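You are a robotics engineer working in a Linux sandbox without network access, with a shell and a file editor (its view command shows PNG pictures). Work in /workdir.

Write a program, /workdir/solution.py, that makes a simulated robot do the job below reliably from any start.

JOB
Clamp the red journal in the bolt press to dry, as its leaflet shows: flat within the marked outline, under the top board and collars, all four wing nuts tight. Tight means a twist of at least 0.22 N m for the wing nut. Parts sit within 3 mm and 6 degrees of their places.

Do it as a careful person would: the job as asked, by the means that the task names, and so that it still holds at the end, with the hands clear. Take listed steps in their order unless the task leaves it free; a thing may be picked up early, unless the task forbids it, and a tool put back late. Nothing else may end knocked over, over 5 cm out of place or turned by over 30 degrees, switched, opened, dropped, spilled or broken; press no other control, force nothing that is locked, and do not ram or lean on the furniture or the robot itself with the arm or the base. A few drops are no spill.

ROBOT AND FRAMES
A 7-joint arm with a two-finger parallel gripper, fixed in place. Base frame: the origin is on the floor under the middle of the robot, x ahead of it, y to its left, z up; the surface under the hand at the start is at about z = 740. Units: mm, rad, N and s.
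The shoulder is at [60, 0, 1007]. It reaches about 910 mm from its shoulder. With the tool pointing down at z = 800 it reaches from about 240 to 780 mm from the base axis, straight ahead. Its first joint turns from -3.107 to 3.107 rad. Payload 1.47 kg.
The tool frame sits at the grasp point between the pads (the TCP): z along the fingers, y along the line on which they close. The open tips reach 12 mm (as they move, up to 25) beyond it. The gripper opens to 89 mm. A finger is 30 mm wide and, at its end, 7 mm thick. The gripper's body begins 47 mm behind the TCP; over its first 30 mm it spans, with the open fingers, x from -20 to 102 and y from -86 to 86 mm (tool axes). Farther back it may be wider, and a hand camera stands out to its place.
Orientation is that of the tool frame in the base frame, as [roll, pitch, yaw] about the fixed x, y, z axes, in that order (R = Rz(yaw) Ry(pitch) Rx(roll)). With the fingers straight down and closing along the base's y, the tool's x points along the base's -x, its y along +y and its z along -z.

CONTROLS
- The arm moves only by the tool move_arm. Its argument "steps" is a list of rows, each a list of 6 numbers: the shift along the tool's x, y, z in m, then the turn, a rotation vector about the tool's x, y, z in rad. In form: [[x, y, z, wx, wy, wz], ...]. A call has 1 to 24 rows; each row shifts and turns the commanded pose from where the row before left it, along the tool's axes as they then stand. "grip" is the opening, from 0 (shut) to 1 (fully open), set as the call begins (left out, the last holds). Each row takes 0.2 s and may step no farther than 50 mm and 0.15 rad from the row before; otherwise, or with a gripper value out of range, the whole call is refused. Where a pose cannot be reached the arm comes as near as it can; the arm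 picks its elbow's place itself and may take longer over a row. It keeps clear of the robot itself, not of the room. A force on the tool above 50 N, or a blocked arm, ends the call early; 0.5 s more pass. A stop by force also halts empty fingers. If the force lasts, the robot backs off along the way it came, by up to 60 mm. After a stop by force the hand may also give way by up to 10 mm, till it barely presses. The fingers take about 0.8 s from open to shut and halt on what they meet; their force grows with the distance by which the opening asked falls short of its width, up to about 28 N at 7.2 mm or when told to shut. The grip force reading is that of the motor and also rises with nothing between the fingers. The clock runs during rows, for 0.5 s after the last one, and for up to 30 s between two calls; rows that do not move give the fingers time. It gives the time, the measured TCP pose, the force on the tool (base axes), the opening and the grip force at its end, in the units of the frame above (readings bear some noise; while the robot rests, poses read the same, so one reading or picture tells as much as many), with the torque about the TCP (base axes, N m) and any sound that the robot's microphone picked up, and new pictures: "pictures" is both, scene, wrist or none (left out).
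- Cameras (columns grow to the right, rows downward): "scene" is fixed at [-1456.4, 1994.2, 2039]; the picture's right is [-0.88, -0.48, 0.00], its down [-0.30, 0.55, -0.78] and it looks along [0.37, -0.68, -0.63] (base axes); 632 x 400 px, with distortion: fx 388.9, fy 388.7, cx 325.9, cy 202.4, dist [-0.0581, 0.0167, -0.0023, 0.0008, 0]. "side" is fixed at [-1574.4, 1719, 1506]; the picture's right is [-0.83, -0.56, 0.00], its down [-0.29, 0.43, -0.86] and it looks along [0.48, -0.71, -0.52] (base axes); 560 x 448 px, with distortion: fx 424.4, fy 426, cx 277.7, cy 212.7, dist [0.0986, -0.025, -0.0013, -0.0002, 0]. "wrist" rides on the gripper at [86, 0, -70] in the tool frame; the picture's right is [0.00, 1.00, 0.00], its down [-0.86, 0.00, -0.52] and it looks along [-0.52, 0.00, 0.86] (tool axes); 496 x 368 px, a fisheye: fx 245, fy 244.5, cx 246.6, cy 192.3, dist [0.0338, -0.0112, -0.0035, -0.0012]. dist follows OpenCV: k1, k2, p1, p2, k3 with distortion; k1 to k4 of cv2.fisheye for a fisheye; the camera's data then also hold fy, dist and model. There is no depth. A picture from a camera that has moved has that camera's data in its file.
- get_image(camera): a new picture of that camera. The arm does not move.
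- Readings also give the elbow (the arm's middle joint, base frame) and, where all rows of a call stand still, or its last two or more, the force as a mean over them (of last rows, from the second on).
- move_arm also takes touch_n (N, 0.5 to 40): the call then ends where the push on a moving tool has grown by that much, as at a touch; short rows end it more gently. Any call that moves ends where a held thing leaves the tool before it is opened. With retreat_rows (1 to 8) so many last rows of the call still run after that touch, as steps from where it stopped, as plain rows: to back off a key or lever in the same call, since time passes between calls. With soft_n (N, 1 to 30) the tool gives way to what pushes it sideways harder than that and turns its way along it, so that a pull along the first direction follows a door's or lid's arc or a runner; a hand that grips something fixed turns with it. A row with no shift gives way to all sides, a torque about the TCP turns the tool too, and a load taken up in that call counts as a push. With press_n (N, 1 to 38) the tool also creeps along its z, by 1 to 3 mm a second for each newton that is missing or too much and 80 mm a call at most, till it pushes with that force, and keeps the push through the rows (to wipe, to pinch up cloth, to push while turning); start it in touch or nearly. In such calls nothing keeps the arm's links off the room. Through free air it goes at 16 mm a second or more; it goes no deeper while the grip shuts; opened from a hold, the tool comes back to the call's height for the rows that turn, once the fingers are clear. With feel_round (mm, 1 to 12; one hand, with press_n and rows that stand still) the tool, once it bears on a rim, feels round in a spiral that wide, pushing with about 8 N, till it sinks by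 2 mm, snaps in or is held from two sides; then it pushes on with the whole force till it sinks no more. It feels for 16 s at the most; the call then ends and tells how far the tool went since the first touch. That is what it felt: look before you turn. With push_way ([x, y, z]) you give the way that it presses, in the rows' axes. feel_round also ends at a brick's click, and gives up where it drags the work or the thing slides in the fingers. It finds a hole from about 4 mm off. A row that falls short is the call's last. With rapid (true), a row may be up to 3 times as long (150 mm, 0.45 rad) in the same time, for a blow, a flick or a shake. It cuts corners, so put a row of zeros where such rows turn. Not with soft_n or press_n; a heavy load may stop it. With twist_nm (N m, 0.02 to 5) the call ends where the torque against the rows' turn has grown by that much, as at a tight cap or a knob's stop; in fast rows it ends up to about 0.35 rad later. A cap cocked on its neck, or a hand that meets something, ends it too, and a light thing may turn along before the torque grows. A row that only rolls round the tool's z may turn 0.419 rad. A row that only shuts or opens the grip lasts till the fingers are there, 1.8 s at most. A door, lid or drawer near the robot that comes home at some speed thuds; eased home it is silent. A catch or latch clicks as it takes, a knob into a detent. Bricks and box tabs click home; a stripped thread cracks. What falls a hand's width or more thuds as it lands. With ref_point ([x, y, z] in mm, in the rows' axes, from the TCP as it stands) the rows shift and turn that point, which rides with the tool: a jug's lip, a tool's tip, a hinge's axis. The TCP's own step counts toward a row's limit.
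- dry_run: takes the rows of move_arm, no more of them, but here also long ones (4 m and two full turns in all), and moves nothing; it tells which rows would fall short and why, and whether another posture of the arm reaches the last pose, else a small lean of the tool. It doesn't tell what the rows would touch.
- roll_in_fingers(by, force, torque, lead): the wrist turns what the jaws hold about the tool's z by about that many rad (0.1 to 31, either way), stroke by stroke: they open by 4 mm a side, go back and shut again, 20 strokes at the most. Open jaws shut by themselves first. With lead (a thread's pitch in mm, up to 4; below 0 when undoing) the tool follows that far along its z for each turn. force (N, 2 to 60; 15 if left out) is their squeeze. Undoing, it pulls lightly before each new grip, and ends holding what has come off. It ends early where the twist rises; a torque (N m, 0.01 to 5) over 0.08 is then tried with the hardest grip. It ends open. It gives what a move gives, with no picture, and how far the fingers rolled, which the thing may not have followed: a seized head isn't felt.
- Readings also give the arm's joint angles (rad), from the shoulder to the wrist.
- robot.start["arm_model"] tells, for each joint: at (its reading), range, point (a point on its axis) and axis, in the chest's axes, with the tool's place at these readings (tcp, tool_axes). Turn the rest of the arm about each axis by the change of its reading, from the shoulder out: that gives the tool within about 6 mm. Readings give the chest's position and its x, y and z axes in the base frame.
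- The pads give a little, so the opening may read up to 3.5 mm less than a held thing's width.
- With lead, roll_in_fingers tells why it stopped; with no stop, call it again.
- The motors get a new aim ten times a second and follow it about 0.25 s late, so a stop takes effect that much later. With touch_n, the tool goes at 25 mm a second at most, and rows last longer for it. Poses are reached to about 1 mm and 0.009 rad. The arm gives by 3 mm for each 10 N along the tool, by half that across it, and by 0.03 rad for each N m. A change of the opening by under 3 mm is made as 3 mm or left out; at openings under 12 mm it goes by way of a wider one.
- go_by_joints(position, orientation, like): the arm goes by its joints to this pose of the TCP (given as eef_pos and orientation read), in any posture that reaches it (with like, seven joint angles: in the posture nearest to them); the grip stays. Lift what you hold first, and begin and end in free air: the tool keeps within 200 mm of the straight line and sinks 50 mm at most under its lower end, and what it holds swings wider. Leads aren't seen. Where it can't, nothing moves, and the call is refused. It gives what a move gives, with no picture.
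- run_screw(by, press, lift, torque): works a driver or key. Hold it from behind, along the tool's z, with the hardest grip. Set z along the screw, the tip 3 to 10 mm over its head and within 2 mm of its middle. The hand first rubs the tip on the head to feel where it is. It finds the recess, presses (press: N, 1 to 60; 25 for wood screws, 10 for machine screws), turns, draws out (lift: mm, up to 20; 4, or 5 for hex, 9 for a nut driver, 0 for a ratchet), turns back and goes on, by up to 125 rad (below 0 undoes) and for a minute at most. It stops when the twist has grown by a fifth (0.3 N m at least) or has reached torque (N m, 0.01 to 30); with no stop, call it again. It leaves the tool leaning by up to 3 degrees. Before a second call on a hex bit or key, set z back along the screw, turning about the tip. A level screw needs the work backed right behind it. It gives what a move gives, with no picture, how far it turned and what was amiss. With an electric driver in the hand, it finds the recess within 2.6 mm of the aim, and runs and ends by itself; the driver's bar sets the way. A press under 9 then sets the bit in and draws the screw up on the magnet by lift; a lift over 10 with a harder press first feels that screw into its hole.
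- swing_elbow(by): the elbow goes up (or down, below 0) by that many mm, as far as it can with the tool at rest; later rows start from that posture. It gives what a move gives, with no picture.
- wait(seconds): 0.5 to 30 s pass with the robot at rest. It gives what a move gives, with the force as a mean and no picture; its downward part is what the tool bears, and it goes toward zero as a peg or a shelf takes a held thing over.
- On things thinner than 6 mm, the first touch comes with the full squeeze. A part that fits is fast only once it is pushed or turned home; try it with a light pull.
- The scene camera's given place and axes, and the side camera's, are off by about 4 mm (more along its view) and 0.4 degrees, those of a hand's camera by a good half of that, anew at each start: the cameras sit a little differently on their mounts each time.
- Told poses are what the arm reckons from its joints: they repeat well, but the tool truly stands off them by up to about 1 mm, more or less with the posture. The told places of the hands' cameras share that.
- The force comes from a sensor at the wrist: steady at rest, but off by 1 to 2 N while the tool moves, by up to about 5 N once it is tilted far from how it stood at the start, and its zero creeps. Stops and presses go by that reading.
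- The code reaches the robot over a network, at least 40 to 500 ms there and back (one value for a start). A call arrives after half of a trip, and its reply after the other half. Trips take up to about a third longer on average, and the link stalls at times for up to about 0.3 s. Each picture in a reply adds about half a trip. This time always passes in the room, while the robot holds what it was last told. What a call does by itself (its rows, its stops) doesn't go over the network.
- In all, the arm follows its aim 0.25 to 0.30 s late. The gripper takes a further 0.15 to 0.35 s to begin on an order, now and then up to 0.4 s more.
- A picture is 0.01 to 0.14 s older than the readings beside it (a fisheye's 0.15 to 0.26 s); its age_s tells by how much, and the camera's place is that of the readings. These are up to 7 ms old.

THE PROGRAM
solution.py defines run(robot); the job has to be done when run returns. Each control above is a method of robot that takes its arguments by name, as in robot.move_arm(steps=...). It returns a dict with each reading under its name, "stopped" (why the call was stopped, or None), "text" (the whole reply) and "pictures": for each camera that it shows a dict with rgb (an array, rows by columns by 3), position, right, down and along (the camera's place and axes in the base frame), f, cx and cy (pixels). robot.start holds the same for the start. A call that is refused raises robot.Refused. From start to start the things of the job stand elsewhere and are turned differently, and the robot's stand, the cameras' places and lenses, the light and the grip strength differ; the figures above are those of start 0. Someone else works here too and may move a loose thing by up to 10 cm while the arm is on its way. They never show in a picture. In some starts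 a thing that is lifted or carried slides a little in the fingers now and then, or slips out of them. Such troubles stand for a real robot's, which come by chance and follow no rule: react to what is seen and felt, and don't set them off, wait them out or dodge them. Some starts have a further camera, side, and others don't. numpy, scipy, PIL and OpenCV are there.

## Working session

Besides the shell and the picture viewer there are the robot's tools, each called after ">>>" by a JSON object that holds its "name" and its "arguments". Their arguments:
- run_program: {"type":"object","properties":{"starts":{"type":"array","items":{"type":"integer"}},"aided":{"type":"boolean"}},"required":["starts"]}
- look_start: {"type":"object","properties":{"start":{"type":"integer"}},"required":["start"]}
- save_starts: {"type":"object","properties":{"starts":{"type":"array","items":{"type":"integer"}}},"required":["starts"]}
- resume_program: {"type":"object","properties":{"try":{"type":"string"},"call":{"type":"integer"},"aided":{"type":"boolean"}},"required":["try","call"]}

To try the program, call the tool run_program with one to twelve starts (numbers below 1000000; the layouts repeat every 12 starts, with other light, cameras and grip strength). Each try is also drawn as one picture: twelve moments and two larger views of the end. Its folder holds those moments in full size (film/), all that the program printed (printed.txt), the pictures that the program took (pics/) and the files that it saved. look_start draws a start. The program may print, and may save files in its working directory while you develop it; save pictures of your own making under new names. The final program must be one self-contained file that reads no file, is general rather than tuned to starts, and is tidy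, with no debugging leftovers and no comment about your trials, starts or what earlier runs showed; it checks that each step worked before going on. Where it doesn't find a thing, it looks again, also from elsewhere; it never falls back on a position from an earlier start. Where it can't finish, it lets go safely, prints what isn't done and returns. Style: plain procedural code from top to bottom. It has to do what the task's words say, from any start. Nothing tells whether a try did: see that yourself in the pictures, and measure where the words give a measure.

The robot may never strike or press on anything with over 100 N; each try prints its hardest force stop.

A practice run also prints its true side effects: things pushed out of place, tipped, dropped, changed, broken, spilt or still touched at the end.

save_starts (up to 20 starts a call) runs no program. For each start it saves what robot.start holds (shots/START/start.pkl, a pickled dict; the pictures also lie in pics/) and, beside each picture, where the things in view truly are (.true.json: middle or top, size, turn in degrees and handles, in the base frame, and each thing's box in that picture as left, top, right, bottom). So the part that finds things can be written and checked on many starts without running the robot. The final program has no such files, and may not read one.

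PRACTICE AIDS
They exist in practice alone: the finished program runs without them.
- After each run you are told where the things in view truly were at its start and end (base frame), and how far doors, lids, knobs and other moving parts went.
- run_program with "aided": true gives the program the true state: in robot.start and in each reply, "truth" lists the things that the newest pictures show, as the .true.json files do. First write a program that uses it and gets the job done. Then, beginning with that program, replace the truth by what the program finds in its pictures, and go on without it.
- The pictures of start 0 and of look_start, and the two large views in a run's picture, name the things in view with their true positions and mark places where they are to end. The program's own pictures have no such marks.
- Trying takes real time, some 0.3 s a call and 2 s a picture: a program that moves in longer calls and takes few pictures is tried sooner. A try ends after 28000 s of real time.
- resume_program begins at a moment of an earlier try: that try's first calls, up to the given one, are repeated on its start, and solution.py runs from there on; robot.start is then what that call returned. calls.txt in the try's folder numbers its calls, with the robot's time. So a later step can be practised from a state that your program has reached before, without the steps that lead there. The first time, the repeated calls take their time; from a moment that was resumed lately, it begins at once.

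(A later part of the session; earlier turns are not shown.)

View /tmp/a.png

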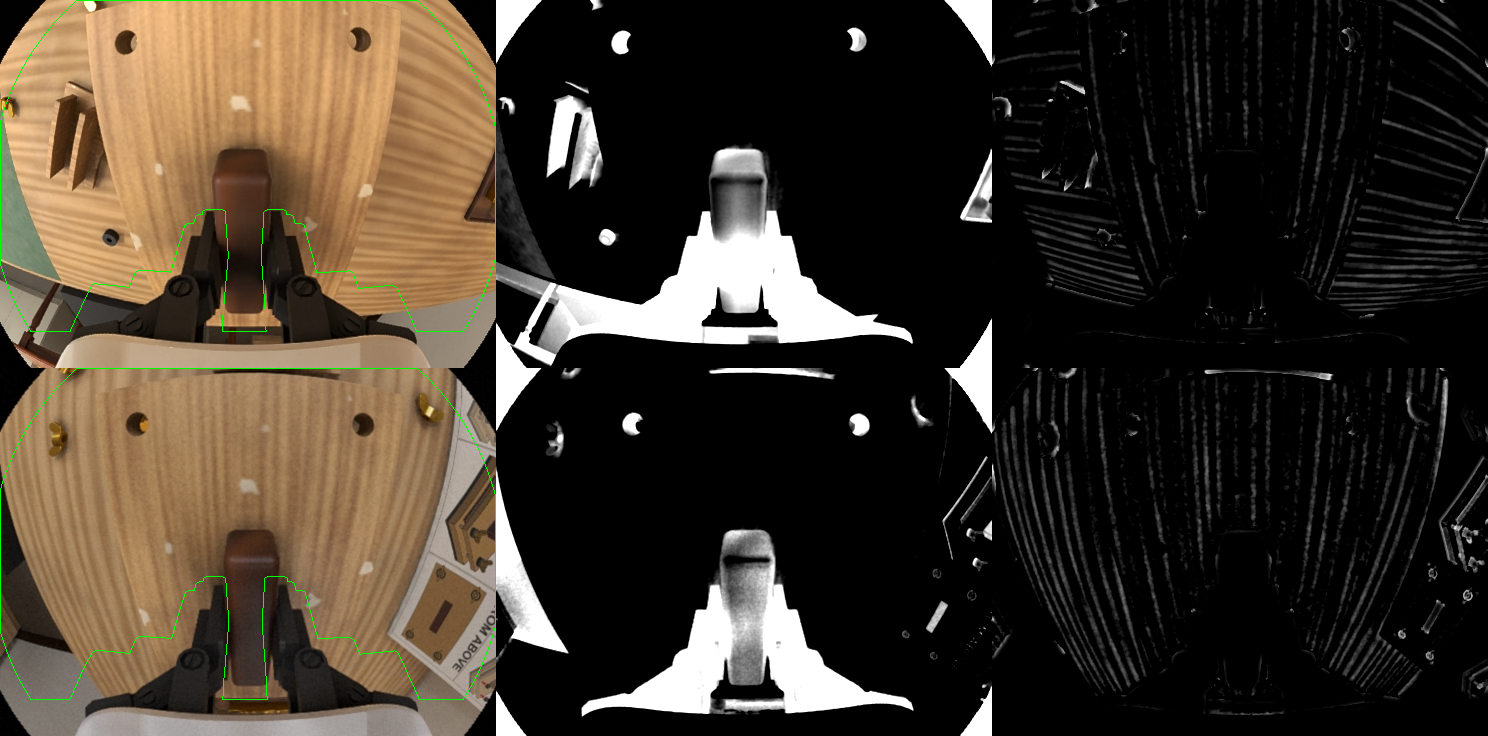

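```bash
cd /workdir && cat src/a_head.py src/b_arm.py src/c_see.py
```

```text
"""Clamp the red journal in the bolt press: journal, top board, four collars, four wing nuts.

All lengths are in mm. A pose is a 4 x 4 matrix in the base frame. The origin of a thing lies in
the middle of its underside, that of the press on top of its base.
"""
from functools import lru_cache
from itertools import product
from types import SimpleNamespace

import cv2
import numpy as np
from scipy.optimize import least_squares, minimize
from scipy.spatial.transform import Rotation

TABLE = 740
BASE_HEIGHT = 34
BOLTS = np.array([[94, 48, 0], [-94, -48, 0], [94, -48, 0], [-94, 48, 0]], float)
BOLT_LENGTH = 65
PITCH = 1.25
JOURNAL = (148, 106, 24)
JOURNAL_IN_REST = 8
BOARD = (224, 136, 16)
HANDLE = (90, 20, 28)
BOARD_TOP = JOURNAL[2] + BOARD[2]
COLLAR_RADIUS, COLLAR_HEIGHT = 12, 12
HUB_RADIUS, HUB_HEIGHT = 8.4, 12.5
WING = [(8, 3), (13, 4.5), (20.5, 16.5), (19, 21), (15.5, 22.3), (11, 20), (7.5, 12.5)]
WING_THICKNESS = 5
NUT_SINKS = 6
PINCH_HEIGHT = 15
HOVER = 55
# A finger from its tip back, in blocks: half width, thickness, and where the block begins and ends.
FINGER = [(15, 8, 0, 4), (15, 11, 4, 11), (15, 15, 11, 42), (17, 28, 42, 53), (20, 41, 53, 100)]

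CELL = 2
MAP_X, MAP_Y = np.arange(160, 1060, CELL), np.arange(-700, 700, CELL)
CLUTTER_HEIGHT, LEAFLET_HEIGHT, SWING_HEIGHT = 75, 270, 170
UP = np.array([0, 0, 1.0])
STILL = [0.0] * 6

S = SimpleNamespace()


class Setback(Exception):
    """Something didn't go as planned; the step is begun again after a fresh look round."""


# ---------------------------------------------------------------- geometry

def pose(place=(0, 0, 0), turn=(0, 0, 0)):
    T = np.eye(4)
    T[:3, :3] = cv2.Rodrigues(np.array(turn, float))[0]
    T[:3, 3] = place
    return T


def level(x, y, z, yaw=0.0):
    return pose((x, y, z), (0, 0, yaw))


def tool_pose(place, yaw, tilt=0.0):
    """Fingers down, the camera's side toward yaw; a tilt swings the fingers toward that side."""
    return level(*place, yaw) @ pose(turn=(np.pi, 0, 0)) @ pose(turn=(0, tilt, 0))


def shifted(T, by):
    return pose(by) @ T


def raised(T, by):
    return shifted(T, by * UP)


def apply(T, points):
    return np.asarray(points, float) @ T[:3, :3].T + T[:3, 3]


def inverse(T):
    return np.linalg.inv(T)


def heading(T, axis=0):
    return np.arctan2(T[1, axis], T[0, axis])


def wrap(angle, period=2 * np.pi):
    return (angle + period / 2) % period - period / 2


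def apart(A, B):
    return np.linalg.norm(A[:2, 3] - B[:2, 3])


def azimuth(place):
    return np.arctan2(place[1], place[0] - S.arm.points[0, 0])


def toward(yaw):
    return np.array([np.cos(yaw), np.sin(yaw), 0])


def turn_between(A, B):
    return cv2.Rodrigues(A[:3, :3].T @ B[:3, :3])[0].ravel()


def blend(A, B, share):
    return shifted(A @ pose(turn=share * turn_between(A, B)), share * (B - A)[:3, 3])


def lattice(xs, ys, zs):
    return np.array(list(product(xs, ys, zs)), float)


def circle(radius, z, count=12, x=0.0, y=0.0):
    a = np.arange(count) * 2 * np.pi / count
    return np.c_[x + radius * np.cos(a), y + radius * np.sin(a), np.full(count, z)]


def cylinder(radius, low, high, x=0.0, y=0.0):
    return np.r_[circle(radius, low, 24, x, y), circle(radius, high, 24, x, y)]


def box(size, low=0.0):
    return lattice((-size[0] / 2, size[0] / 2), (-size[1] / 2, size[1] / 2), (low, low + size[2]))


def skin(*spans):
    """Points all over the faces of a box, 7 mm apart at most."""
    points = lattice(*[np.linspace(a, b, int(abs(b - a) // 7) + 2) for a, b in spans])
    return points[((points == points.min(0)) | (points == points.max(0))).any(1)]


# ---------------------------------------------------------------- shapes

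COLLAR = [cylinder(COLLAR_RADIUS, 0, COLLAR_HEIGHT)]
NUT = [cylinder(HUB_RADIUS, 0, HUB_HEIGHT)] + [
    np.array([(side * x, y * WING_THICKNESS / 2, z) for x, z in WING for y in (1, -1)]) for side in (1, -1)]
SHAPES = dict(collar=COLLAR, nut=NUT, board=[box(BOARD), box(HANDLE, BOARD[2])],
              journal=[box((JOURNAL[0], JOURNAL[2], JOURNAL[1]))])
RADII = dict(collar=COLLAR_RADIUS, nut=HUB_RADIUS)


def tip_length(opening):
    """How far the fingertips reach beyond the TCP; they swing on 55 mm links."""
    return np.sqrt(55 ** 2 - (opening / 2 - 9) ** 2) - 29.3


def finger_blocks(opening):
    tip, half = tip_length(opening), opening / 2
    return [skin((-wide, wide), (side * half, side * (half + thick)), (tip - back, tip - front))
            for side in (1, -1)
            for wide, thick, front, back in FINGER]


@lru_cache
def hand_points(opening):
    body, camera = skin((-38, 38), (-54, 54), (-150, -74)), skin((38, 102), (-30, 30), (-115, -58))
    return np.vstack(finger_blocks(opening) + [body, camera])


# ---------------------------------------------------------------- the arm's joints

def learn_arm(start):
    model = start['arm_model']
    chest, tool = pose(start['chest position']), pose(model['tcp'])
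    chest[:3, :3], tool[:3, :3] = np.transpose(start['chest axes']), np.transpose(model['tool_axes'])
    axes = np.array(model['axis']) @ chest[:3, :3].T
    axes /= np.linalg.norm(axes, axis=1)[:, None]
    low, high = np.transpose(model['range'])
    S.arm = SimpleNamespace(at=np.array(model['at']), low=low + 0.12, high=high - 0.12, axes=axes,
                            points=apply(chest, model['point']), tool=chest @ tool)


def forward(joints):
    """The tool's pose, and a point on each joint's axis and that axis."""
    T, points, axes = np.eye(4), np.empty((7, 3)), np.empty((7, 3))
    for i, turn in enumerate(joints - S.arm.at):
        points[i], axes[i] = apply(T, S.arm.points[i]), T[:3, :3] @ S.arm.axes[i]
        T[:3, :3] = T[:3, :3] @ cv2.Rodrigues(S.arm.axes[i] * turn)[0]
        T[:3, 3] = points[i] - T[:3, :3] @ S.arm.points[i]
    return T @ S.arm.tool, points, axes


def solve(target, joints):
    """Joint angles for a pose, found from the given ones, with the elbow kept up; or None."""
    joints = np.array(joints, float)
    for step in range(50):
        T, points, axes = forward(joints)
        miss = np.r_[(target - T)[:3, 3] / 300, T[:3, :3] @ turn_between(T, target)]
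        J = np.vstack([np.cross(axes, T[:3, 3] - points).T / 300, axes.T])
        back = J.T @ np.linalg.inv(J @ J.T + 1e-3 * np.eye(6))
        elbow_up = -0.3 * joints * np.eye(7)[2] * (step < 30)
        change = back @ (miss - J @ elbow_up) + elbow_up
        joints += change / max(1, np.abs(change).max() / 0.4)
        joints[:6] = np.clip(joints, S.arm.low, S.arm.high)[:6]
        if np.abs(np.r_[miss, change]).max() < 2e-3:
            break
    return joints if np.abs(miss).max() < 3e-3 else None


def postures(target):
    """The ways of reaching a pose, as (awkwardness, joint angles), the easiest first."""
    found = []
    for forearm, wrist in ((0, 1.1), (1.5, 1.1), (-1.5, 1.1), (0, -0.6), (2.7, 1), (-2.7, 1)):
        q = solve(target, [azimuth(target[:3, 3]), 0.2, 0, 1.9, forearm, wrist, 0])
        if q is None:
            continue
        q[6] = wrap(q[6])
        if S.arm.low[6] < q[6] < S.arm.high[6]:
            strain = 2 * abs(q[2]) + 0.3 * abs(q[4]) + 0.5 * (q[5] < 0.2) + max(0, abs(q[6]) - 2.2) + 3 * max(0, q[3] - 2.7)
            found.append((strain + 0.12 * np.abs(q - S.joints).sum(), q))
    return sorted(found, key=lambda posture: posture[0])


def link_points(joints):
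    """Points round the underside of the forearm and the wrist."""
    points = forward(joints)[1]
    spine = np.r_[np.linspace(points[3], points[5], 7), np.linspace(points[5], points[6], 4)]
    return (spine[:, None] + np.r_[circle(56, -10, 12), circle(36, -44, 8), [[0, 0, -56]]]).reshape(-1, 3)


# ---------------------------------------------------------------- pictures

def blur(image, sigma):
    return cv2.GaussianBlur(image, (0, 0), sigma)


def ramp(image, zero, one):
    return np.clip((image - zero) / (one - zero), 0, 1)


def disc(radius):
    return cv2.getStructuringElement(cv2.MORPH_ELLIPSE, (2 * radius + 1, 2 * radius + 1))


def colour_maps(rgb):
    """How much each pixel looks like each material, judged against the wood around it."""
    r, g, b = cv2.split(np.log(blur(rgb.astype(np.float32), 0.6) + 8))
    tone = np.dstack([(r + g) / 2, r - g, g - b])
    wood = ((tone > (4, 0.12, 0.2)) & (tone < (6, 0.6, 0.8))).all(2)
    shade, warm, yellow = cv2.split(tone - np.float32(np.median(tone[wood], 0) if wood.any() else (5, 0.25, 0.38)))
    timber = ramp(np.abs(warm + yellow), 0.3, 0.2) * ramp(np.abs(warm - yellow), 0.16, 0.1) * ramp(shade, -0.9, -0.6)
    light = shade - blur(shade * timber, 18) / (blur(timber, 18) + 0.02)
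    mat = ramp(warm, -0.27, -0.35) * ramp(light, 0.2, 0.1)
    grey = ramp(warm + yellow, -0.1, -0.34) * ramp(warm, 0.0, -0.06) * (1 - mat)
    gold = ramp(yellow, 0.08, 0.5)
    groove = cv2.morphologyEx(light, cv2.MORPH_BLACKHAT, disc(4))
    return dict(grey=grey, black=grey * ramp(light, -0.2, -0.45), white=grey * ramp(light, -0.35, -0.15),
                gold=gold, brass=np.maximum(gold, ramp(light + np.maximum(-warm, 0), 0.25, 0.6)),
                bench=np.maximum(timber, mat), dark=ramp(light, -0.25, -0.9), red=ramp(warm - yellow, 0.1, 0.35),
                line=ramp(groove, 0.04, 0.4) * blur(timber, 2))


def project(view, points):
    camera = view.camera @ S.camera_fix
    c = (np.asarray(points, float) - camera[:3, 3]) @ camera[:3, :3]
    radius = np.hypot(c[..., 0], c[..., 1]) + 1e-9
    angle = np.minimum(np.arctan2(radius, c[..., 2]), 1.5)
    bent = angle * np.polyval([*view.dist[::-1], 1], angle ** 2)
    return c[..., :2] * (bent / radius)[..., None] * view.focal + view.middle


def silhouette(view, solids, corner=(0, 0), size=None, zoom=1):
    """The picture of some convex solids, each given by its corners."""
    mask = np.zeros(view.seen.shape if size is None else size[::-1] * zoom, np.uint8)
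    for solid in solids:
        hull = cv2.convexHull(np.float32((project(view, solid) - corner + 0.5) * zoom - 0.5))
        cv2.fillConvexPoly(mask, np.int32(np.round(hull * 16)), 1, shift=4)
    return mask


def make_view(picture, tool, opening):
    camera = np.eye(4)
    camera[:3] = np.transpose([picture[key] for key in ('right', 'down', 'along', 'position')])
    view = SimpleNamespace(camera=camera, dist=picture['dist'][:4], middle=np.array([picture['cx'], picture['cy']]),
                           focal=np.array([picture['f'], picture['fy']]), seen=np.ones(picture['rgb'].shape[:2]))
    rows, columns = np.indices(view.seen.shape)
    inside = np.hypot(columns - view.middle[0], rows - view.middle[1]) < 1.05 * view.focal[0]
    above_body = rows < view.middle[1] + 0.57 * view.focal[1]
    fingers = cv2.dilate(silhouette(view, [apply(tool, block) for block in finger_blocks(opening)]), disc(2))
    view.seen = np.float32(inside & above_body & (fingers == 0))
    view.maps = colour_maps(picture['rgb'])
    return view


def sample(image, pixels):
    return cv2.remap(image, np.float32(pixels), None, cv2.INTER_LINEAR)


def plan_pixels(view, xs, ys, z):
    """Where the points of a level grid lie in a picture."""
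    return project(view, np.stack(np.meshgrid(xs, ys, [z], indexing='ij'), -1)[:, :, 0])


# ---------------------------------------------------------------- fitting shapes to pictures

def climb(score, count):
    """The parameters near zero with the highest score, and that score."""
    best = np.zeros(count)
    for scale in (1, 0.4):
        simplex = best + scale * np.vstack([np.zeros(count), np.eye(count)])
        found = minimize(lambda x: -score(x), best, method='Nelder-Mead',
                         options=dict(initial_simplex=simplex, xatol=0.03, fatol=np.inf))
        best = found.x
    return best, -found.fun


def frame_points(half_x, half_y, z):
    return np.r_[lattice(np.linspace(5 - half_x, half_x - 5, 15), (-half_y, half_y), [z]),
                 lattice((-half_x, half_x), np.linspace(5 - half_y, half_y - 5, 11), [z])]


def round_bolts(radius, z, count):
    return np.vstack([circle(radius, z, count, x, y) for x, y, _ in BOLTS])


# Marks are (colour map, points at one height, weight): where a thing shows that colour and where not.
OUTLINE_MARKS = [('line', frame_points(76, 55, 0), 1),
                 ('line', np.r_[frame_points(73, 52, 0), frame_points(79, 58, 0)], -1)]
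BOLT_MARKS = [('grey', round_bolts(2, z, 4), 0.5) for z in (46, 60)] + [('grey', round_bolts(11, 56, 8), -1)]
HANDLE_MARKS = [('dark', frame_points(41, 6, 40), 1), ('red', frame_points(41, 6, 40), 1),
                ('dark', frame_points(56, 26, 30), -1), ('bench', frame_points(56, 26, 30), 1),
                ('bench', frame_points(80, 55, 16), 1)]
BOARD_MARKS = HANDLE_MARKS + [('line', round_bolts(2, 16, 4), 1), ('line', round_bolts(9, 16, 8), -1)]
HOLE_MARKS = [('dark', round_bolts(3.9, 16, 12), 1), ('dark', round_bolts(6.3, 16, 12), -1)]
STANDING_MARKS = [('red', lattice(np.linspace(-68, 68, 12), [0], [z]), 0.5) for z in (55, 80)] + [
    ('red', lattice(np.linspace(-68, 68, 12), (-11, 11), [104]), 1),
    ('red', lattice(np.linspace(-68, 68, 6), (-30, 30), [112]), -0.5),
    ('red', lattice((-86, 86), (-11, 0, 11), [90]), -1)]
EDGE_MARKS = [('red', lattice(np.linspace(-72.5, 72.5, 24), (-10.5, 10.5), [106]), 1),
              ('red', lattice(np.linspace(-72, 72, 24), (-14, -6.5, 6.5, 14), [106]), -1),
              ('red', lattice((-72.5, 72.5), (-10.5, 10.5), [106]), 0.3),
              ('red', lattice((-75.5, 75.5), (-10.5, 10.5), [106]), -0.3)]
COVER_MARKS = [('red', frame_points(73, 52, 24), 1), ('red', frame_points(75, 54, 24), -1),
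               ('red', frame_points(55, 35, 24), 1)]


def marks_score(views, marks, T):
    total = 0
    for view, (colour, points, weight) in product(views, marks):
        pixels = project(view, apply(T, points))[None]
        total += weight * np.mean(sample(view.maps[colour], pixels) * sample(view.seen, pixels))
    return total / len(views)


def scan(views, marks, guess, reach, swing=np.pi / 2):
    """Tries every level pose within reach and swing of the guess; gives the best and its score."""
    cell = 2.0 if reach > 30 else 1.0
    n, rim = int(reach / cell), int(135 / cell)
    offsets = np.arange(-n - rim, n + rim + 1) * cell
    layers = []
    for colour, points, weight in marks:
        shown = cover = 0
        for view in views:
            pixels = plan_pixels(view, guess[0, 3] + offsets, guess[1, 3] + offsets, guess[2, 3] + points[0, 2])
            shown = shown + sample(view.maps[colour] * view.seen, pixels)
            cover = cover + sample(view.seen, pixels)
        layers.append(shown / np.maximum(cover, 1) * np.float32(weight / len(points)))
    best = (None, -np.inf)
    for yaw in heading(guess) + np.arange(-swing, swing + 1e-6, cell / 70):
        total = np.zeros((2 * n + 1, 2 * n + 1), np.float32)
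        for layer, (_, points, _) in zip(layers, marks):
            for i, j, _ in np.int32(np.round(apply(level(0, 0, 0, yaw), points) / cell)) + rim:
                total += layer[i:i + 2 * n + 1, j:j + 2 * n + 1]
        i, j = np.unravel_index(total.argmax(), total.shape)
        if total[i, j] > best[1]:
            best = (level(*(guess[:3, 3] + [(i - n) * cell, (j - n) * cell, 0]), yaw), total[i, j])
    return best


def refine(views, marks, guess, steps=(1, 1, 0, 0, 0, 0.01)):
    """Fits a pose finely; steps has a size for each of its shifts and turns that is free to change."""
    free = np.diag(steps)[np.flatnonzero(steps)]

    def moved(x):
        return guess @ pose(*np.split(x @ free, 2))

    x, score = climb(lambda x: marks_score(views, marks, moved(x)), len(free))
    return moved(x), score


def locate(view, marks, guess, reach=25, swing=0.25):
    return refine([view], marks, scan([view], marks, guess, reach, swing)[0])


def fit_solids(view, colour, solids, guess, turn_step):
    """Slides solids about until their silhouette covers the colour best; gives the pose and the overlap."""
    pixels = project(view, apply(guess, np.vstack(solids)))
    corner = np.floor(pixels.min(0)) - 14
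    size = np.int32(np.ceil(pixels.max(0)) + 14 - corner)
    zoom = 3
    grid = np.float32(np.dstack(np.indices(size[::-1] * zoom)[::-1]) + 0.5) / zoom - 0.5 + corner
    seen = sample(view.seen, grid)
    shown = sample(view.maps[colour], grid) * seen
    gain = shown - seen / 2

    def moved(x):
        return level(*guess[:3, 3] + [2 * x[0], 2 * x[1], 0], turn_step * x[2:].sum()) @ shifted(guess, -guess[:3, 3])

    def drawn(x):
        return silhouette(view, [apply(moved(x), solid) for solid in solids], corner, size, zoom)

    def score(x):
        mask = drawn(x)
        return cv2.mean(gain, mask)[0] * cv2.countNonZero(mask)

    x, _ = climb(score, 3 if turn_step else 2)
    mask = drawn(x)
    around = cv2.dilate(mask, disc(3 * zoom))
    overlap = (shown * mask).sum() / max(np.maximum(shown * around, mask * seen).sum(), mask.sum() / 2, 1)
    return moved(x), overlap


def calibrate(views, press):
    """Finds how the camera sits on its mount from views of the outline from all sides."""
    corners = box((152, 110, 0))
    pixels = []
    for view in views:
        rough, _ = scan([view], OUTLINE_MARKS, press, 14, 0.06)
        pixels.append(project(view, apply(refine([view], OUTLINE_MARKS, rough, (1, 1, 2, 0, 0, 0.01))[0], corners)))

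    def misses(x):
        S.camera_fix = pose(x[:3], x[3:6] / 200)
        outline = apply(press @ level(x[6], x[7], 0, x[8] / 100), corners)
        return np.r_[np.ravel([project(view, outline) - seen for view, seen in zip(views, pixels)]), x[:6] / 10]

    x = least_squares(misses, np.zeros(9), loss='soft_l1', f_scale=0.4).x
    return press @ level(x[6], x[7], 0, x[8] / 100), np.median(np.abs(misses(x)))
```

```bash
cd /workdir && cat src/d_map.py src/e_move.py src/f_find.py
```

```text
# ---------------------------------------------------------------- loose parts and obstacles

def large_patches(mask, least):
    _, labels, stats, _ = cv2.connectedComponentsWithStats(np.uint8(mask), connectivity=4)
    return np.float32((stats[labels, cv2.CC_STAT_AREA] >= least) & (labels > 0))


def map_clutter(views):
    """Heights of whatever else stands on the table: all that no view shows as bare table."""
    bare = paper = False
    for view in views:
        pixels = plan_pixels(view, MAP_X, MAP_Y, S.table)
        bench = cv2.morphologyEx(view.maps['bench'] * view.seen, cv2.MORPH_CLOSE, disc(1))
        bare = bare | (sample(large_patches(bench > 0.5, 9000), pixels) > 0.5)
        paper = paper | (sample(large_patches(view.maps['white'] * view.seen > 0.5, 1200), pixels) > 0.5)
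    taken = cv2.morphologyEx(np.uint8(~bare), cv2.MORPH_OPEN, disc(9))
    tall = cv2.dilate(np.uint8(paper) & taken, disc(20))
    return np.float32(taken * np.where(tall, LEAFLET_HEIGHT, CLUTTER_HEIGHT))


def spot_parts(view, surface, covered):
    """Patches in one view that may be collars or nuts on a level surface, as (kind, x, y)."""
    pixels = plan_pixels(view, MAP_X, MAP_Y, surface + 8)
    seen = sample(view.seen * (1 - covered), pixels)
    plan = {colour: sample(view.maps[colour], pixels) * seen for colour in ('bench', 'black', 'brass', 'gold')}
    spots = []
    for kind, colour, core, longest in (('collar', 'black', 'black', 40), ('nut', 'brass', 'gold', 58)):
        patches = cv2.morphologyEx(np.uint8(plan[colour] > 0.4), cv2.MORPH_CLOSE, disc(2))
        count, labels, stats, middles = cv2.connectedComponentsWithStats(patches)
        for label in range(1, count):
            (_, _, width, height, area), (j, i) = stats[label], middles[label]
            if area * CELL ** 2 < 180 or max(width, height) * CELL > longest:
                continue
            around = sample(plan['bench'], circle(longest / 2 / CELL + 3, 0, 24, j, i)[None, :, :2])
            if around.mean() > 0.55 and plan[core][labels == label].mean() > 0.15:
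                spots.append((kind, MAP_X[0] + i * CELL, MAP_Y[0] + j * CELL))
    return spots


def resting_poses(kind, place):
    """The ways in which a part can stand or lie with its middle at a place."""
    turns = np.arange(0, 2 * np.pi, np.pi / 8)
    lying = pose((0, 0, RADII[kind]), (np.pi / 2, 0, 0)) @ pose((0, 0, -10 if kind == 'nut' else -6))
    standing = [level(*place, yaw) for yaw in turns[:8 if kind == 'nut' else 1]]
    return standing + [level(*place, yaw) @ lying for yaw in turns[:16 if kind == 'nut' else 8]]


def is_upright(T):
    return T[2, 2] > 0.9


def fit_part(view, kind, place):
    """The pose of a part near a place, and how well it matches the picture."""
    colour = 'brass' if kind == 'nut' else 'grey'

    def lit(T):
        """Of a collar, only what faces up looks grey."""
        return NUT if kind == 'nut' else [COLLAR[0][apply(T, COLLAR[0])[:, 2] > place[2] + 11]]

    def rough(T):
        mask = silhouette(view, [apply(T, solid) for solid in lit(T)])
        return (cv2.mean(view.maps[colour], mask)[0] - 0.5) * cv2.countNonZero(mask)

    poses = sorted(resting_poses(kind, place), key=rough, reverse=True)
    tried = [T for T in poses if is_upright(T)][:2] + [T for T in poses if not is_upright(T)][:4]
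    fits = [fit_solids(view, colour, lit(T), T, 0 if kind == 'collar' and is_upright(T) else 0.15) for T in tried]
    return max(fits, key=lambda fit: fit[1])


# ---------------------------------------------------------------- keeping clear

def press_solids():
    solids = [box((*BOARD[:2], BASE_HEIGHT), -BASE_HEIGHT)] + [cylinder(4, 0, BOLT_LENGTH, x, y) for x, y, _ in BOLTS]
    if S.journal_in:
        solids.append(box(JOURNAL))
    if S.board_on:
        solids += [box(BOARD, JOURNAL[2]), box(HANDLE, BOARD_TOP)]
    solids += [cylinder(COLLAR_RADIUS, 0, BOARD_TOP + COLLAR_HEIGHT, *BOLTS[i, :2]) for i in S.collars]
    solids += [cylinder(21, 0, BOLT_LENGTH + 16, *BOLTS[i, :2]) for i in S.nuts]
    return [apply(S.press, solid) for solid in solids]


def paint(heights, solid, value):
    cells = np.int32(np.round((solid[:, [1, 0]] - (MAP_Y[0], MAP_X[0])) / CELL))
    cv2.fillConvexPoly(heights, cv2.convexHull(cells), value)


def map_obstacles(without=None):
    """The height of everything on the table, apart from the thing that is being handled."""
    solids = press_solids() + [apply(S.rest, box((120, 70, 32)))]
    for thing in S.loose:
        if thing is not without:
            solids += [apply(thing.pose, solid) for solid in SHAPES[thing.kind]]
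    heights = np.full((len(MAP_X), len(MAP_Y)), S.table, np.float32)
    for solid in sorted(solids, key=lambda solid: solid[:, 2].max()):
        paint(heights, solid, solid[:, 2].max())
    S.heights = np.maximum(cv2.dilate(heights, np.ones((3, 3))), S.table + cv2.dilate(S.clutter, disc(3)))


def clearance(points):
    i = np.clip(np.int32((points[:, 0] - MAP_X[0]) / CELL + 0.5), 0, len(MAP_X) - 1)
    j = np.clip(np.int32((points[:, 1] - MAP_Y[0]) / CELL + 0.5), 0, len(MAP_Y) - 1)
    return (points[:, 2] - S.heights[i, j]).min()


def choose(options, opening, rise=50):
    """The cheapest of the (cost, tool pose, ...) options that is clear and in reach, also from above."""
    found = []
    for cost, tool, *details in sorted(options, key=lambda option: option[0]):
        if min(clearance(apply(tool, hand_points(width))) for width in opening) < 0.5:
            continue
        for strain, joints in postures(tool):
            above = solve(raised(tool, rise), joints)
            if above is not None and clearance(link_points(joints)) > 5:
                found.append((cost + strain, (tool, above, *details)))
                break
        if len(found) == 15 or found and cost > min(total for total, _ in found):
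            break
    if not found:
        raise Setback('no clear way to reach it')
    return min(found, key=lambda option: option[0])[1]


# ---------------------------------------------------------------- moving

def note(reply):
    S.reply = reply
    S.tool = pose(reply['eef_pos'], Rotation.from_euler('xyz', reply['orientation']).as_rotvec())
    S.joints, S.opening = np.array(reply['joint angles']), reply['gripper_width']
    if S.held and S.opening < S.held.width - 2.5:
        kind, S.held = S.held.kind, None
        raise Setback(f'the {kind} slipped out of the fingers')
    return reply['stopped']


def send(rows, **options):
    """Runs the rows; tells why they were stopped, if so."""
    for first in range(0, len(rows), 24):
        stopped = note(S.robot.move_arm(steps=rows[first:first + 24], **options))
        if stopped:
            return stopped
    return None


def rows_to(target, step):
    shift, turn = (target - S.tool)[:3, 3], turn_between(S.tool, target)
    count = int(max(np.linalg.norm(shift) / step, np.linalg.norm(turn) / 0.13)) + 1
    return [np.r_[blend(S.tool, target, i / count)[:3, :3].T @ shift / count / 1000, turn / count].tolist()
            for i in range(count)]


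def move_to(target, step=35):
    if send(rows_to(target, step)):
        raise Setback('the hand met something')


def settle_at(target):
    """Moves to a pose and takes up what the arm falls short of it."""
    for _ in range(3):
        send(rows_to(target, 25) + [STILL])
        if np.abs(target - S.tool)[:3, 3].max() < 0.45 and np.linalg.norm(turn_between(S.tool, target)) < 0.008:
            break


def feel_to(target, step=4, force=4):
    """Moves gently to a pose; tells whether a touch ended the move before it."""
    for _ in range(4):
        before = S.tool
        if not send(rows_to(target, step), touch_n=force):
            return False
        if np.linalg.norm((S.tool - before)[:3, 3]) < 1.2:
            break
    return True


def open_to(opening):
    S.held = None
    send([STILL], grip=opening / 89)


def shut():
    """Shuts the fingers; gives the width at which they come to rest."""
    send([STILL], grip=0.0)
    for _ in range(3):
        if S.reply['gripper_force'] > 15:
            break
        send([STILL])
    return S.opening


def moving_points():
    points = hand_points(round(S.opening))
    return np.r_[points, S.held.points] if S.held else points


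def line_clearance(A, B):
    return min(clearance(apply(blend(A, B, share), moving_points())) for share in np.linspace(0.2, 0.8, 7))


def lift_over(tool, joints, pull):
    """The pose over this one, drawn in by pull, from which the arm can swing freely; and its joint angles."""
    lowest = apply(tool, moving_points())[:, 2].min()
    pull = np.clip(np.hypot(*tool[:2, 3]) - 520, 0, pull)
    over = shifted(tool, max(0, S.table + SWING_HEIGHT - lowest) * UP - pull * toward(azimuth(tool[:3, 3])))
    return over, solve(over, joints)


def swing_to(target, joints):
    """Goes to a pose by the joints, in the given posture or else in any; tells whether there was a way."""
    orientation = Rotation.from_matrix(target[:3, :3]).as_euler('xyz').tolist()
    for posture in (dict(like=joints.tolist()), {}):
        try:
            reply = S.robot.go_by_joints(position=target[:3, 3].tolist(), orientation=orientation, **posture)
        except S.robot.Refused:
            continue
        if note(reply):
            raise Setback('the arm met something')
        return True
    return False


def travel(target, joints):
    """Goes to a pose in free air: straight if it is close by, else up, over by the joints, and down."""
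    if np.abs(joints - S.joints).max() < 0.45 and line_clearance(S.tool, target) > 15:
        return move_to(target)
    routes = []
    for pull in (0, 50, 100, 170):
        (start, q_start), (end, q_end) = lift_over(S.tool, S.joints, pull), lift_over(target, joints, pull)
        if q_start is None or q_end is None:
            continue
        swing = min(min(clearance(apply(forward(q)[0], moving_points())), clearance(link_points(q)) + 20)
                    for q in np.linspace(q_start, q_end, 16))
        room = min(swing - 15, line_clearance(S.tool, start), line_clearance(end, target))
        routes.append((min(room, 10) - pull / 100, start, end, q_end))
    if not routes:
        raise Setback('no way there')
    _, start, end, q_end = max(routes, key=lambda route: route[0])
    if np.abs(start - S.tool).max() > 3:
        move_to(start)
    if not swing_to(end, q_end):
        home = tool_pose((480, 0, S.table + 330), 0)
        if not (swing_to(home, postures(home)[0][1]) and swing_to(end, q_end)):
            raise Setback('no way there')
    if np.abs(target - S.tool).max() > 1:
        move_to(target)


# ---------------------------------------------------------------- looking

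def look():
    send([STILL], pictures='wrist')
    return make_view(S.reply['pictures']['wrist'], S.tool, S.opening)


def camera_at(place, yaw, tilt):
    return tool_pose(place, yaw, tilt) @ pose(-S.lens)


def look_from(poses):
    travel(*choose([(0.2 * rank, tool) for rank, tool in enumerate(poses)], [round(S.opening)], 0))
    return look()


def look_down_on(place, distance=220, yaws=None):
    """A picture of a place from as nearly straight above as the arm can get."""
    yaws = azimuth(place) + np.array([0, 0.8, -0.8]) if yaws is None else yaws
    return look_from([camera_at(place + distance * (np.cos(lean) * UP - np.sin(lean) * toward(yaw)), yaw, lean + 0.25)
                      for lean in (-0.2, 0.1, 0.4, 0.7) for yaw in yaws])


# ---------------------------------------------------------------- finding things

def survey():
    """Pictures of the whole table; every round takes them from other places."""
    shift_x, shift_y = ((0, 0), (20, 110), (10, -110))[S.surveys % 3]
    S.surveys += 1
    open_to(0)
    stations = [(420, 0, 0.3), (420, 280, 0.3), (660, 280, 0.5), (660, 0, 0.5), (640, -300, 0.5), (420, -300, 0.3)]
    return [look_from([camera_at((x + shift_x - back, y + shift_y, S.table + 390), np.arctan2(y, 900), tilt)
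                       for back in (0, 60, 120)]) for x, y, tilt in stations]


def find(views, marks, height, least, name):
    place, score = scan(views, marks, level(560, -40, height), 460)
    if score < least:
        raise Setback(f"the {name} isn't to be seen")
    return place


def bolt_solids(which=range(4)):
    """The grey that shows of the bolts, with the collars that are on them."""
    low = BOARD_TOP + 1 if S.board_on else 21
    return ([np.r_[cylinder(4, low, BOLT_LENGTH - 2.5, *BOLTS[i, :2]), circle(3, BOLT_LENGTH, 24, *BOLTS[i, :2])] for i in which]
            + [circle(COLLAR_RADIUS, BOARD_TOP + COLLAR_HEIGHT, 24, *BOLTS[i, :2]) for i in which if i in S.collars])


def keep_bolt_order(press):
    return press @ level(0, 0, 0, np.pi * (abs(wrap(heading(press) - heading(S.press))) > np.pi / 2))


def find_press(views):
    height = S.table + BASE_HEIGHT
    if S.board_on:
        place = raised(find(views, HANDLE_MARKS, height + JOURNAL[2], 2, 'press'), -JOURNAL[2])
    else:
        place = find(views, BOLT_MARKS + OUTLINE_MARKS, height, 0.35, 'press')
    S.press = keep_bolt_order(place)


def measure_press():
    """Looks at the press from above and places it by its bolts; gives the picture."""
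    view = look_down_on(S.press[:3, 3] + 30 * UP, 210, heading(S.press) + np.array([0.5, -0.5]) * np.pi)
    guess = scan([view], BOLT_MARKS, S.press, 20, 0.15)[0] if not S.board_on else raised(
        scan([view], HANDLE_MARKS, raised(S.press, JOURNAL[2]), 20, 0.15)[0], -JOURNAL[2])
    press, overlap = fit_solids(view, 'grey', bolt_solids(), guess, 0.02)
    if overlap < 0.4:
        raise Setback("the press isn't where it was")
    S.press = press
    return view


def find_parts(views):
    """All loose collars and nuts, on the table or on the top board."""
    sightings = []
    for view in views:
        press = silhouette(view, press_solids())
        spots = [(*spot, S.table) for spot in spot_parts(view, S.table, press)]
        if S.board_on:
            top = S.press[2, 3] + BOARD_TOP
            fittings = [apply(S.press, cylinder(13, BOARD_TOP, BOLT_LENGTH + 16, x, y)) for x, y, _ in BOLTS]
            spots += [(*spot, top) for spot in spot_parts(view, top, silhouette(view, fittings))
                      if (np.abs(apply(inverse(S.press), [*spot[1:], top])[:2]) < np.array(BOARD[:2]) / 2).all()]
        sightings += [(np.linalg.norm(view.camera[:3, 3] - place), view, kind, np.array(place)) for kind, *place in spots]
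    parts = []
    for _, view, kind, place in sorted(sightings, key=lambda sighting: sighting[0]):
        if all(np.linalg.norm(middle_of(part)[:2] - place[:2]) > 16 for part in parts):
            T, overlap = fit_part(view, kind, place)
            if overlap > 0.55:
                parts.append(SimpleNamespace(kind=kind, pose=T, floor=place[2]))
    return parts


def middle_of(part):
    return apply(part.pose, (0, 0, 10 if part.kind == 'nut' else 6))


def take_stock():
    """Finds everything anew."""
    views = survey()
    S.clutter = map_clutter(views)
    find_press(views)
    S.loose = []
    if not S.journal_in:
        S.rest = find(views, STANDING_MARKS, S.table + JOURNAL_IN_REST, 0.6, 'standing journal')
        S.loose.append(SimpleNamespace(kind='journal', pose=S.rest))
    if not S.board_on:
        S.loose.append(SimpleNamespace(kind='board', pose=find(views, BOARD_MARKS, S.table, 2.5, 'top board')))
    S.loose += find_parts(views)
    paint(S.clutter, apply(S.rest, box((190, 110, 0))), 0)
    paint(S.clutter, apply(S.press, box((260, 170, 0))), 0)
    map_obstacles()


def loose(kind):
    things = [thing for thing in S.loose if thing.kind == kind]
    if not things:
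        raise Setback(f'no {kind} is to be seen')
    return things


def measure_bench():
    """Feels the height of the press's base, and calibrates the camera on the outline."""
    middle = S.press[:3, 3]
    views = [look_from([camera_at(middle + (100 - 50 * tilt) * toward(yaw) + 220 * UP, yaw, tilt) for tilt in (0, 0.2, 0.4)])
             for yaw in azimuth(middle) + np.array([2.35, 0.8, -0.8, -2.35])]
    press, miss = calibrate(views, S.press)
    if miss > 0.5:
        raise Setback("the outline isn't seen clearly")
    tool, joints = choose([(abs(turn), tool_pose(middle + (tip_length(0) + 12) * UP, azimuth(middle) + turn))
                           for turn in np.arange(-2, 2.1, 0.5)], [0])
    travel(raised(tool, 50), joints)
    move_to(tool)
    if not feel_to(raised(tool, -25), step=1.5, force=3):
        raise Setback("the press isn't under the fingers")
    press[2, 3] = S.tool[2, 3] - tip_length(0)
    move_to(raised(tool, 50))
    S.table = press[2, 3] - BASE_HEIGHT
    S.press = calibrate(views, press)[0]
    S.calibrated = True
```

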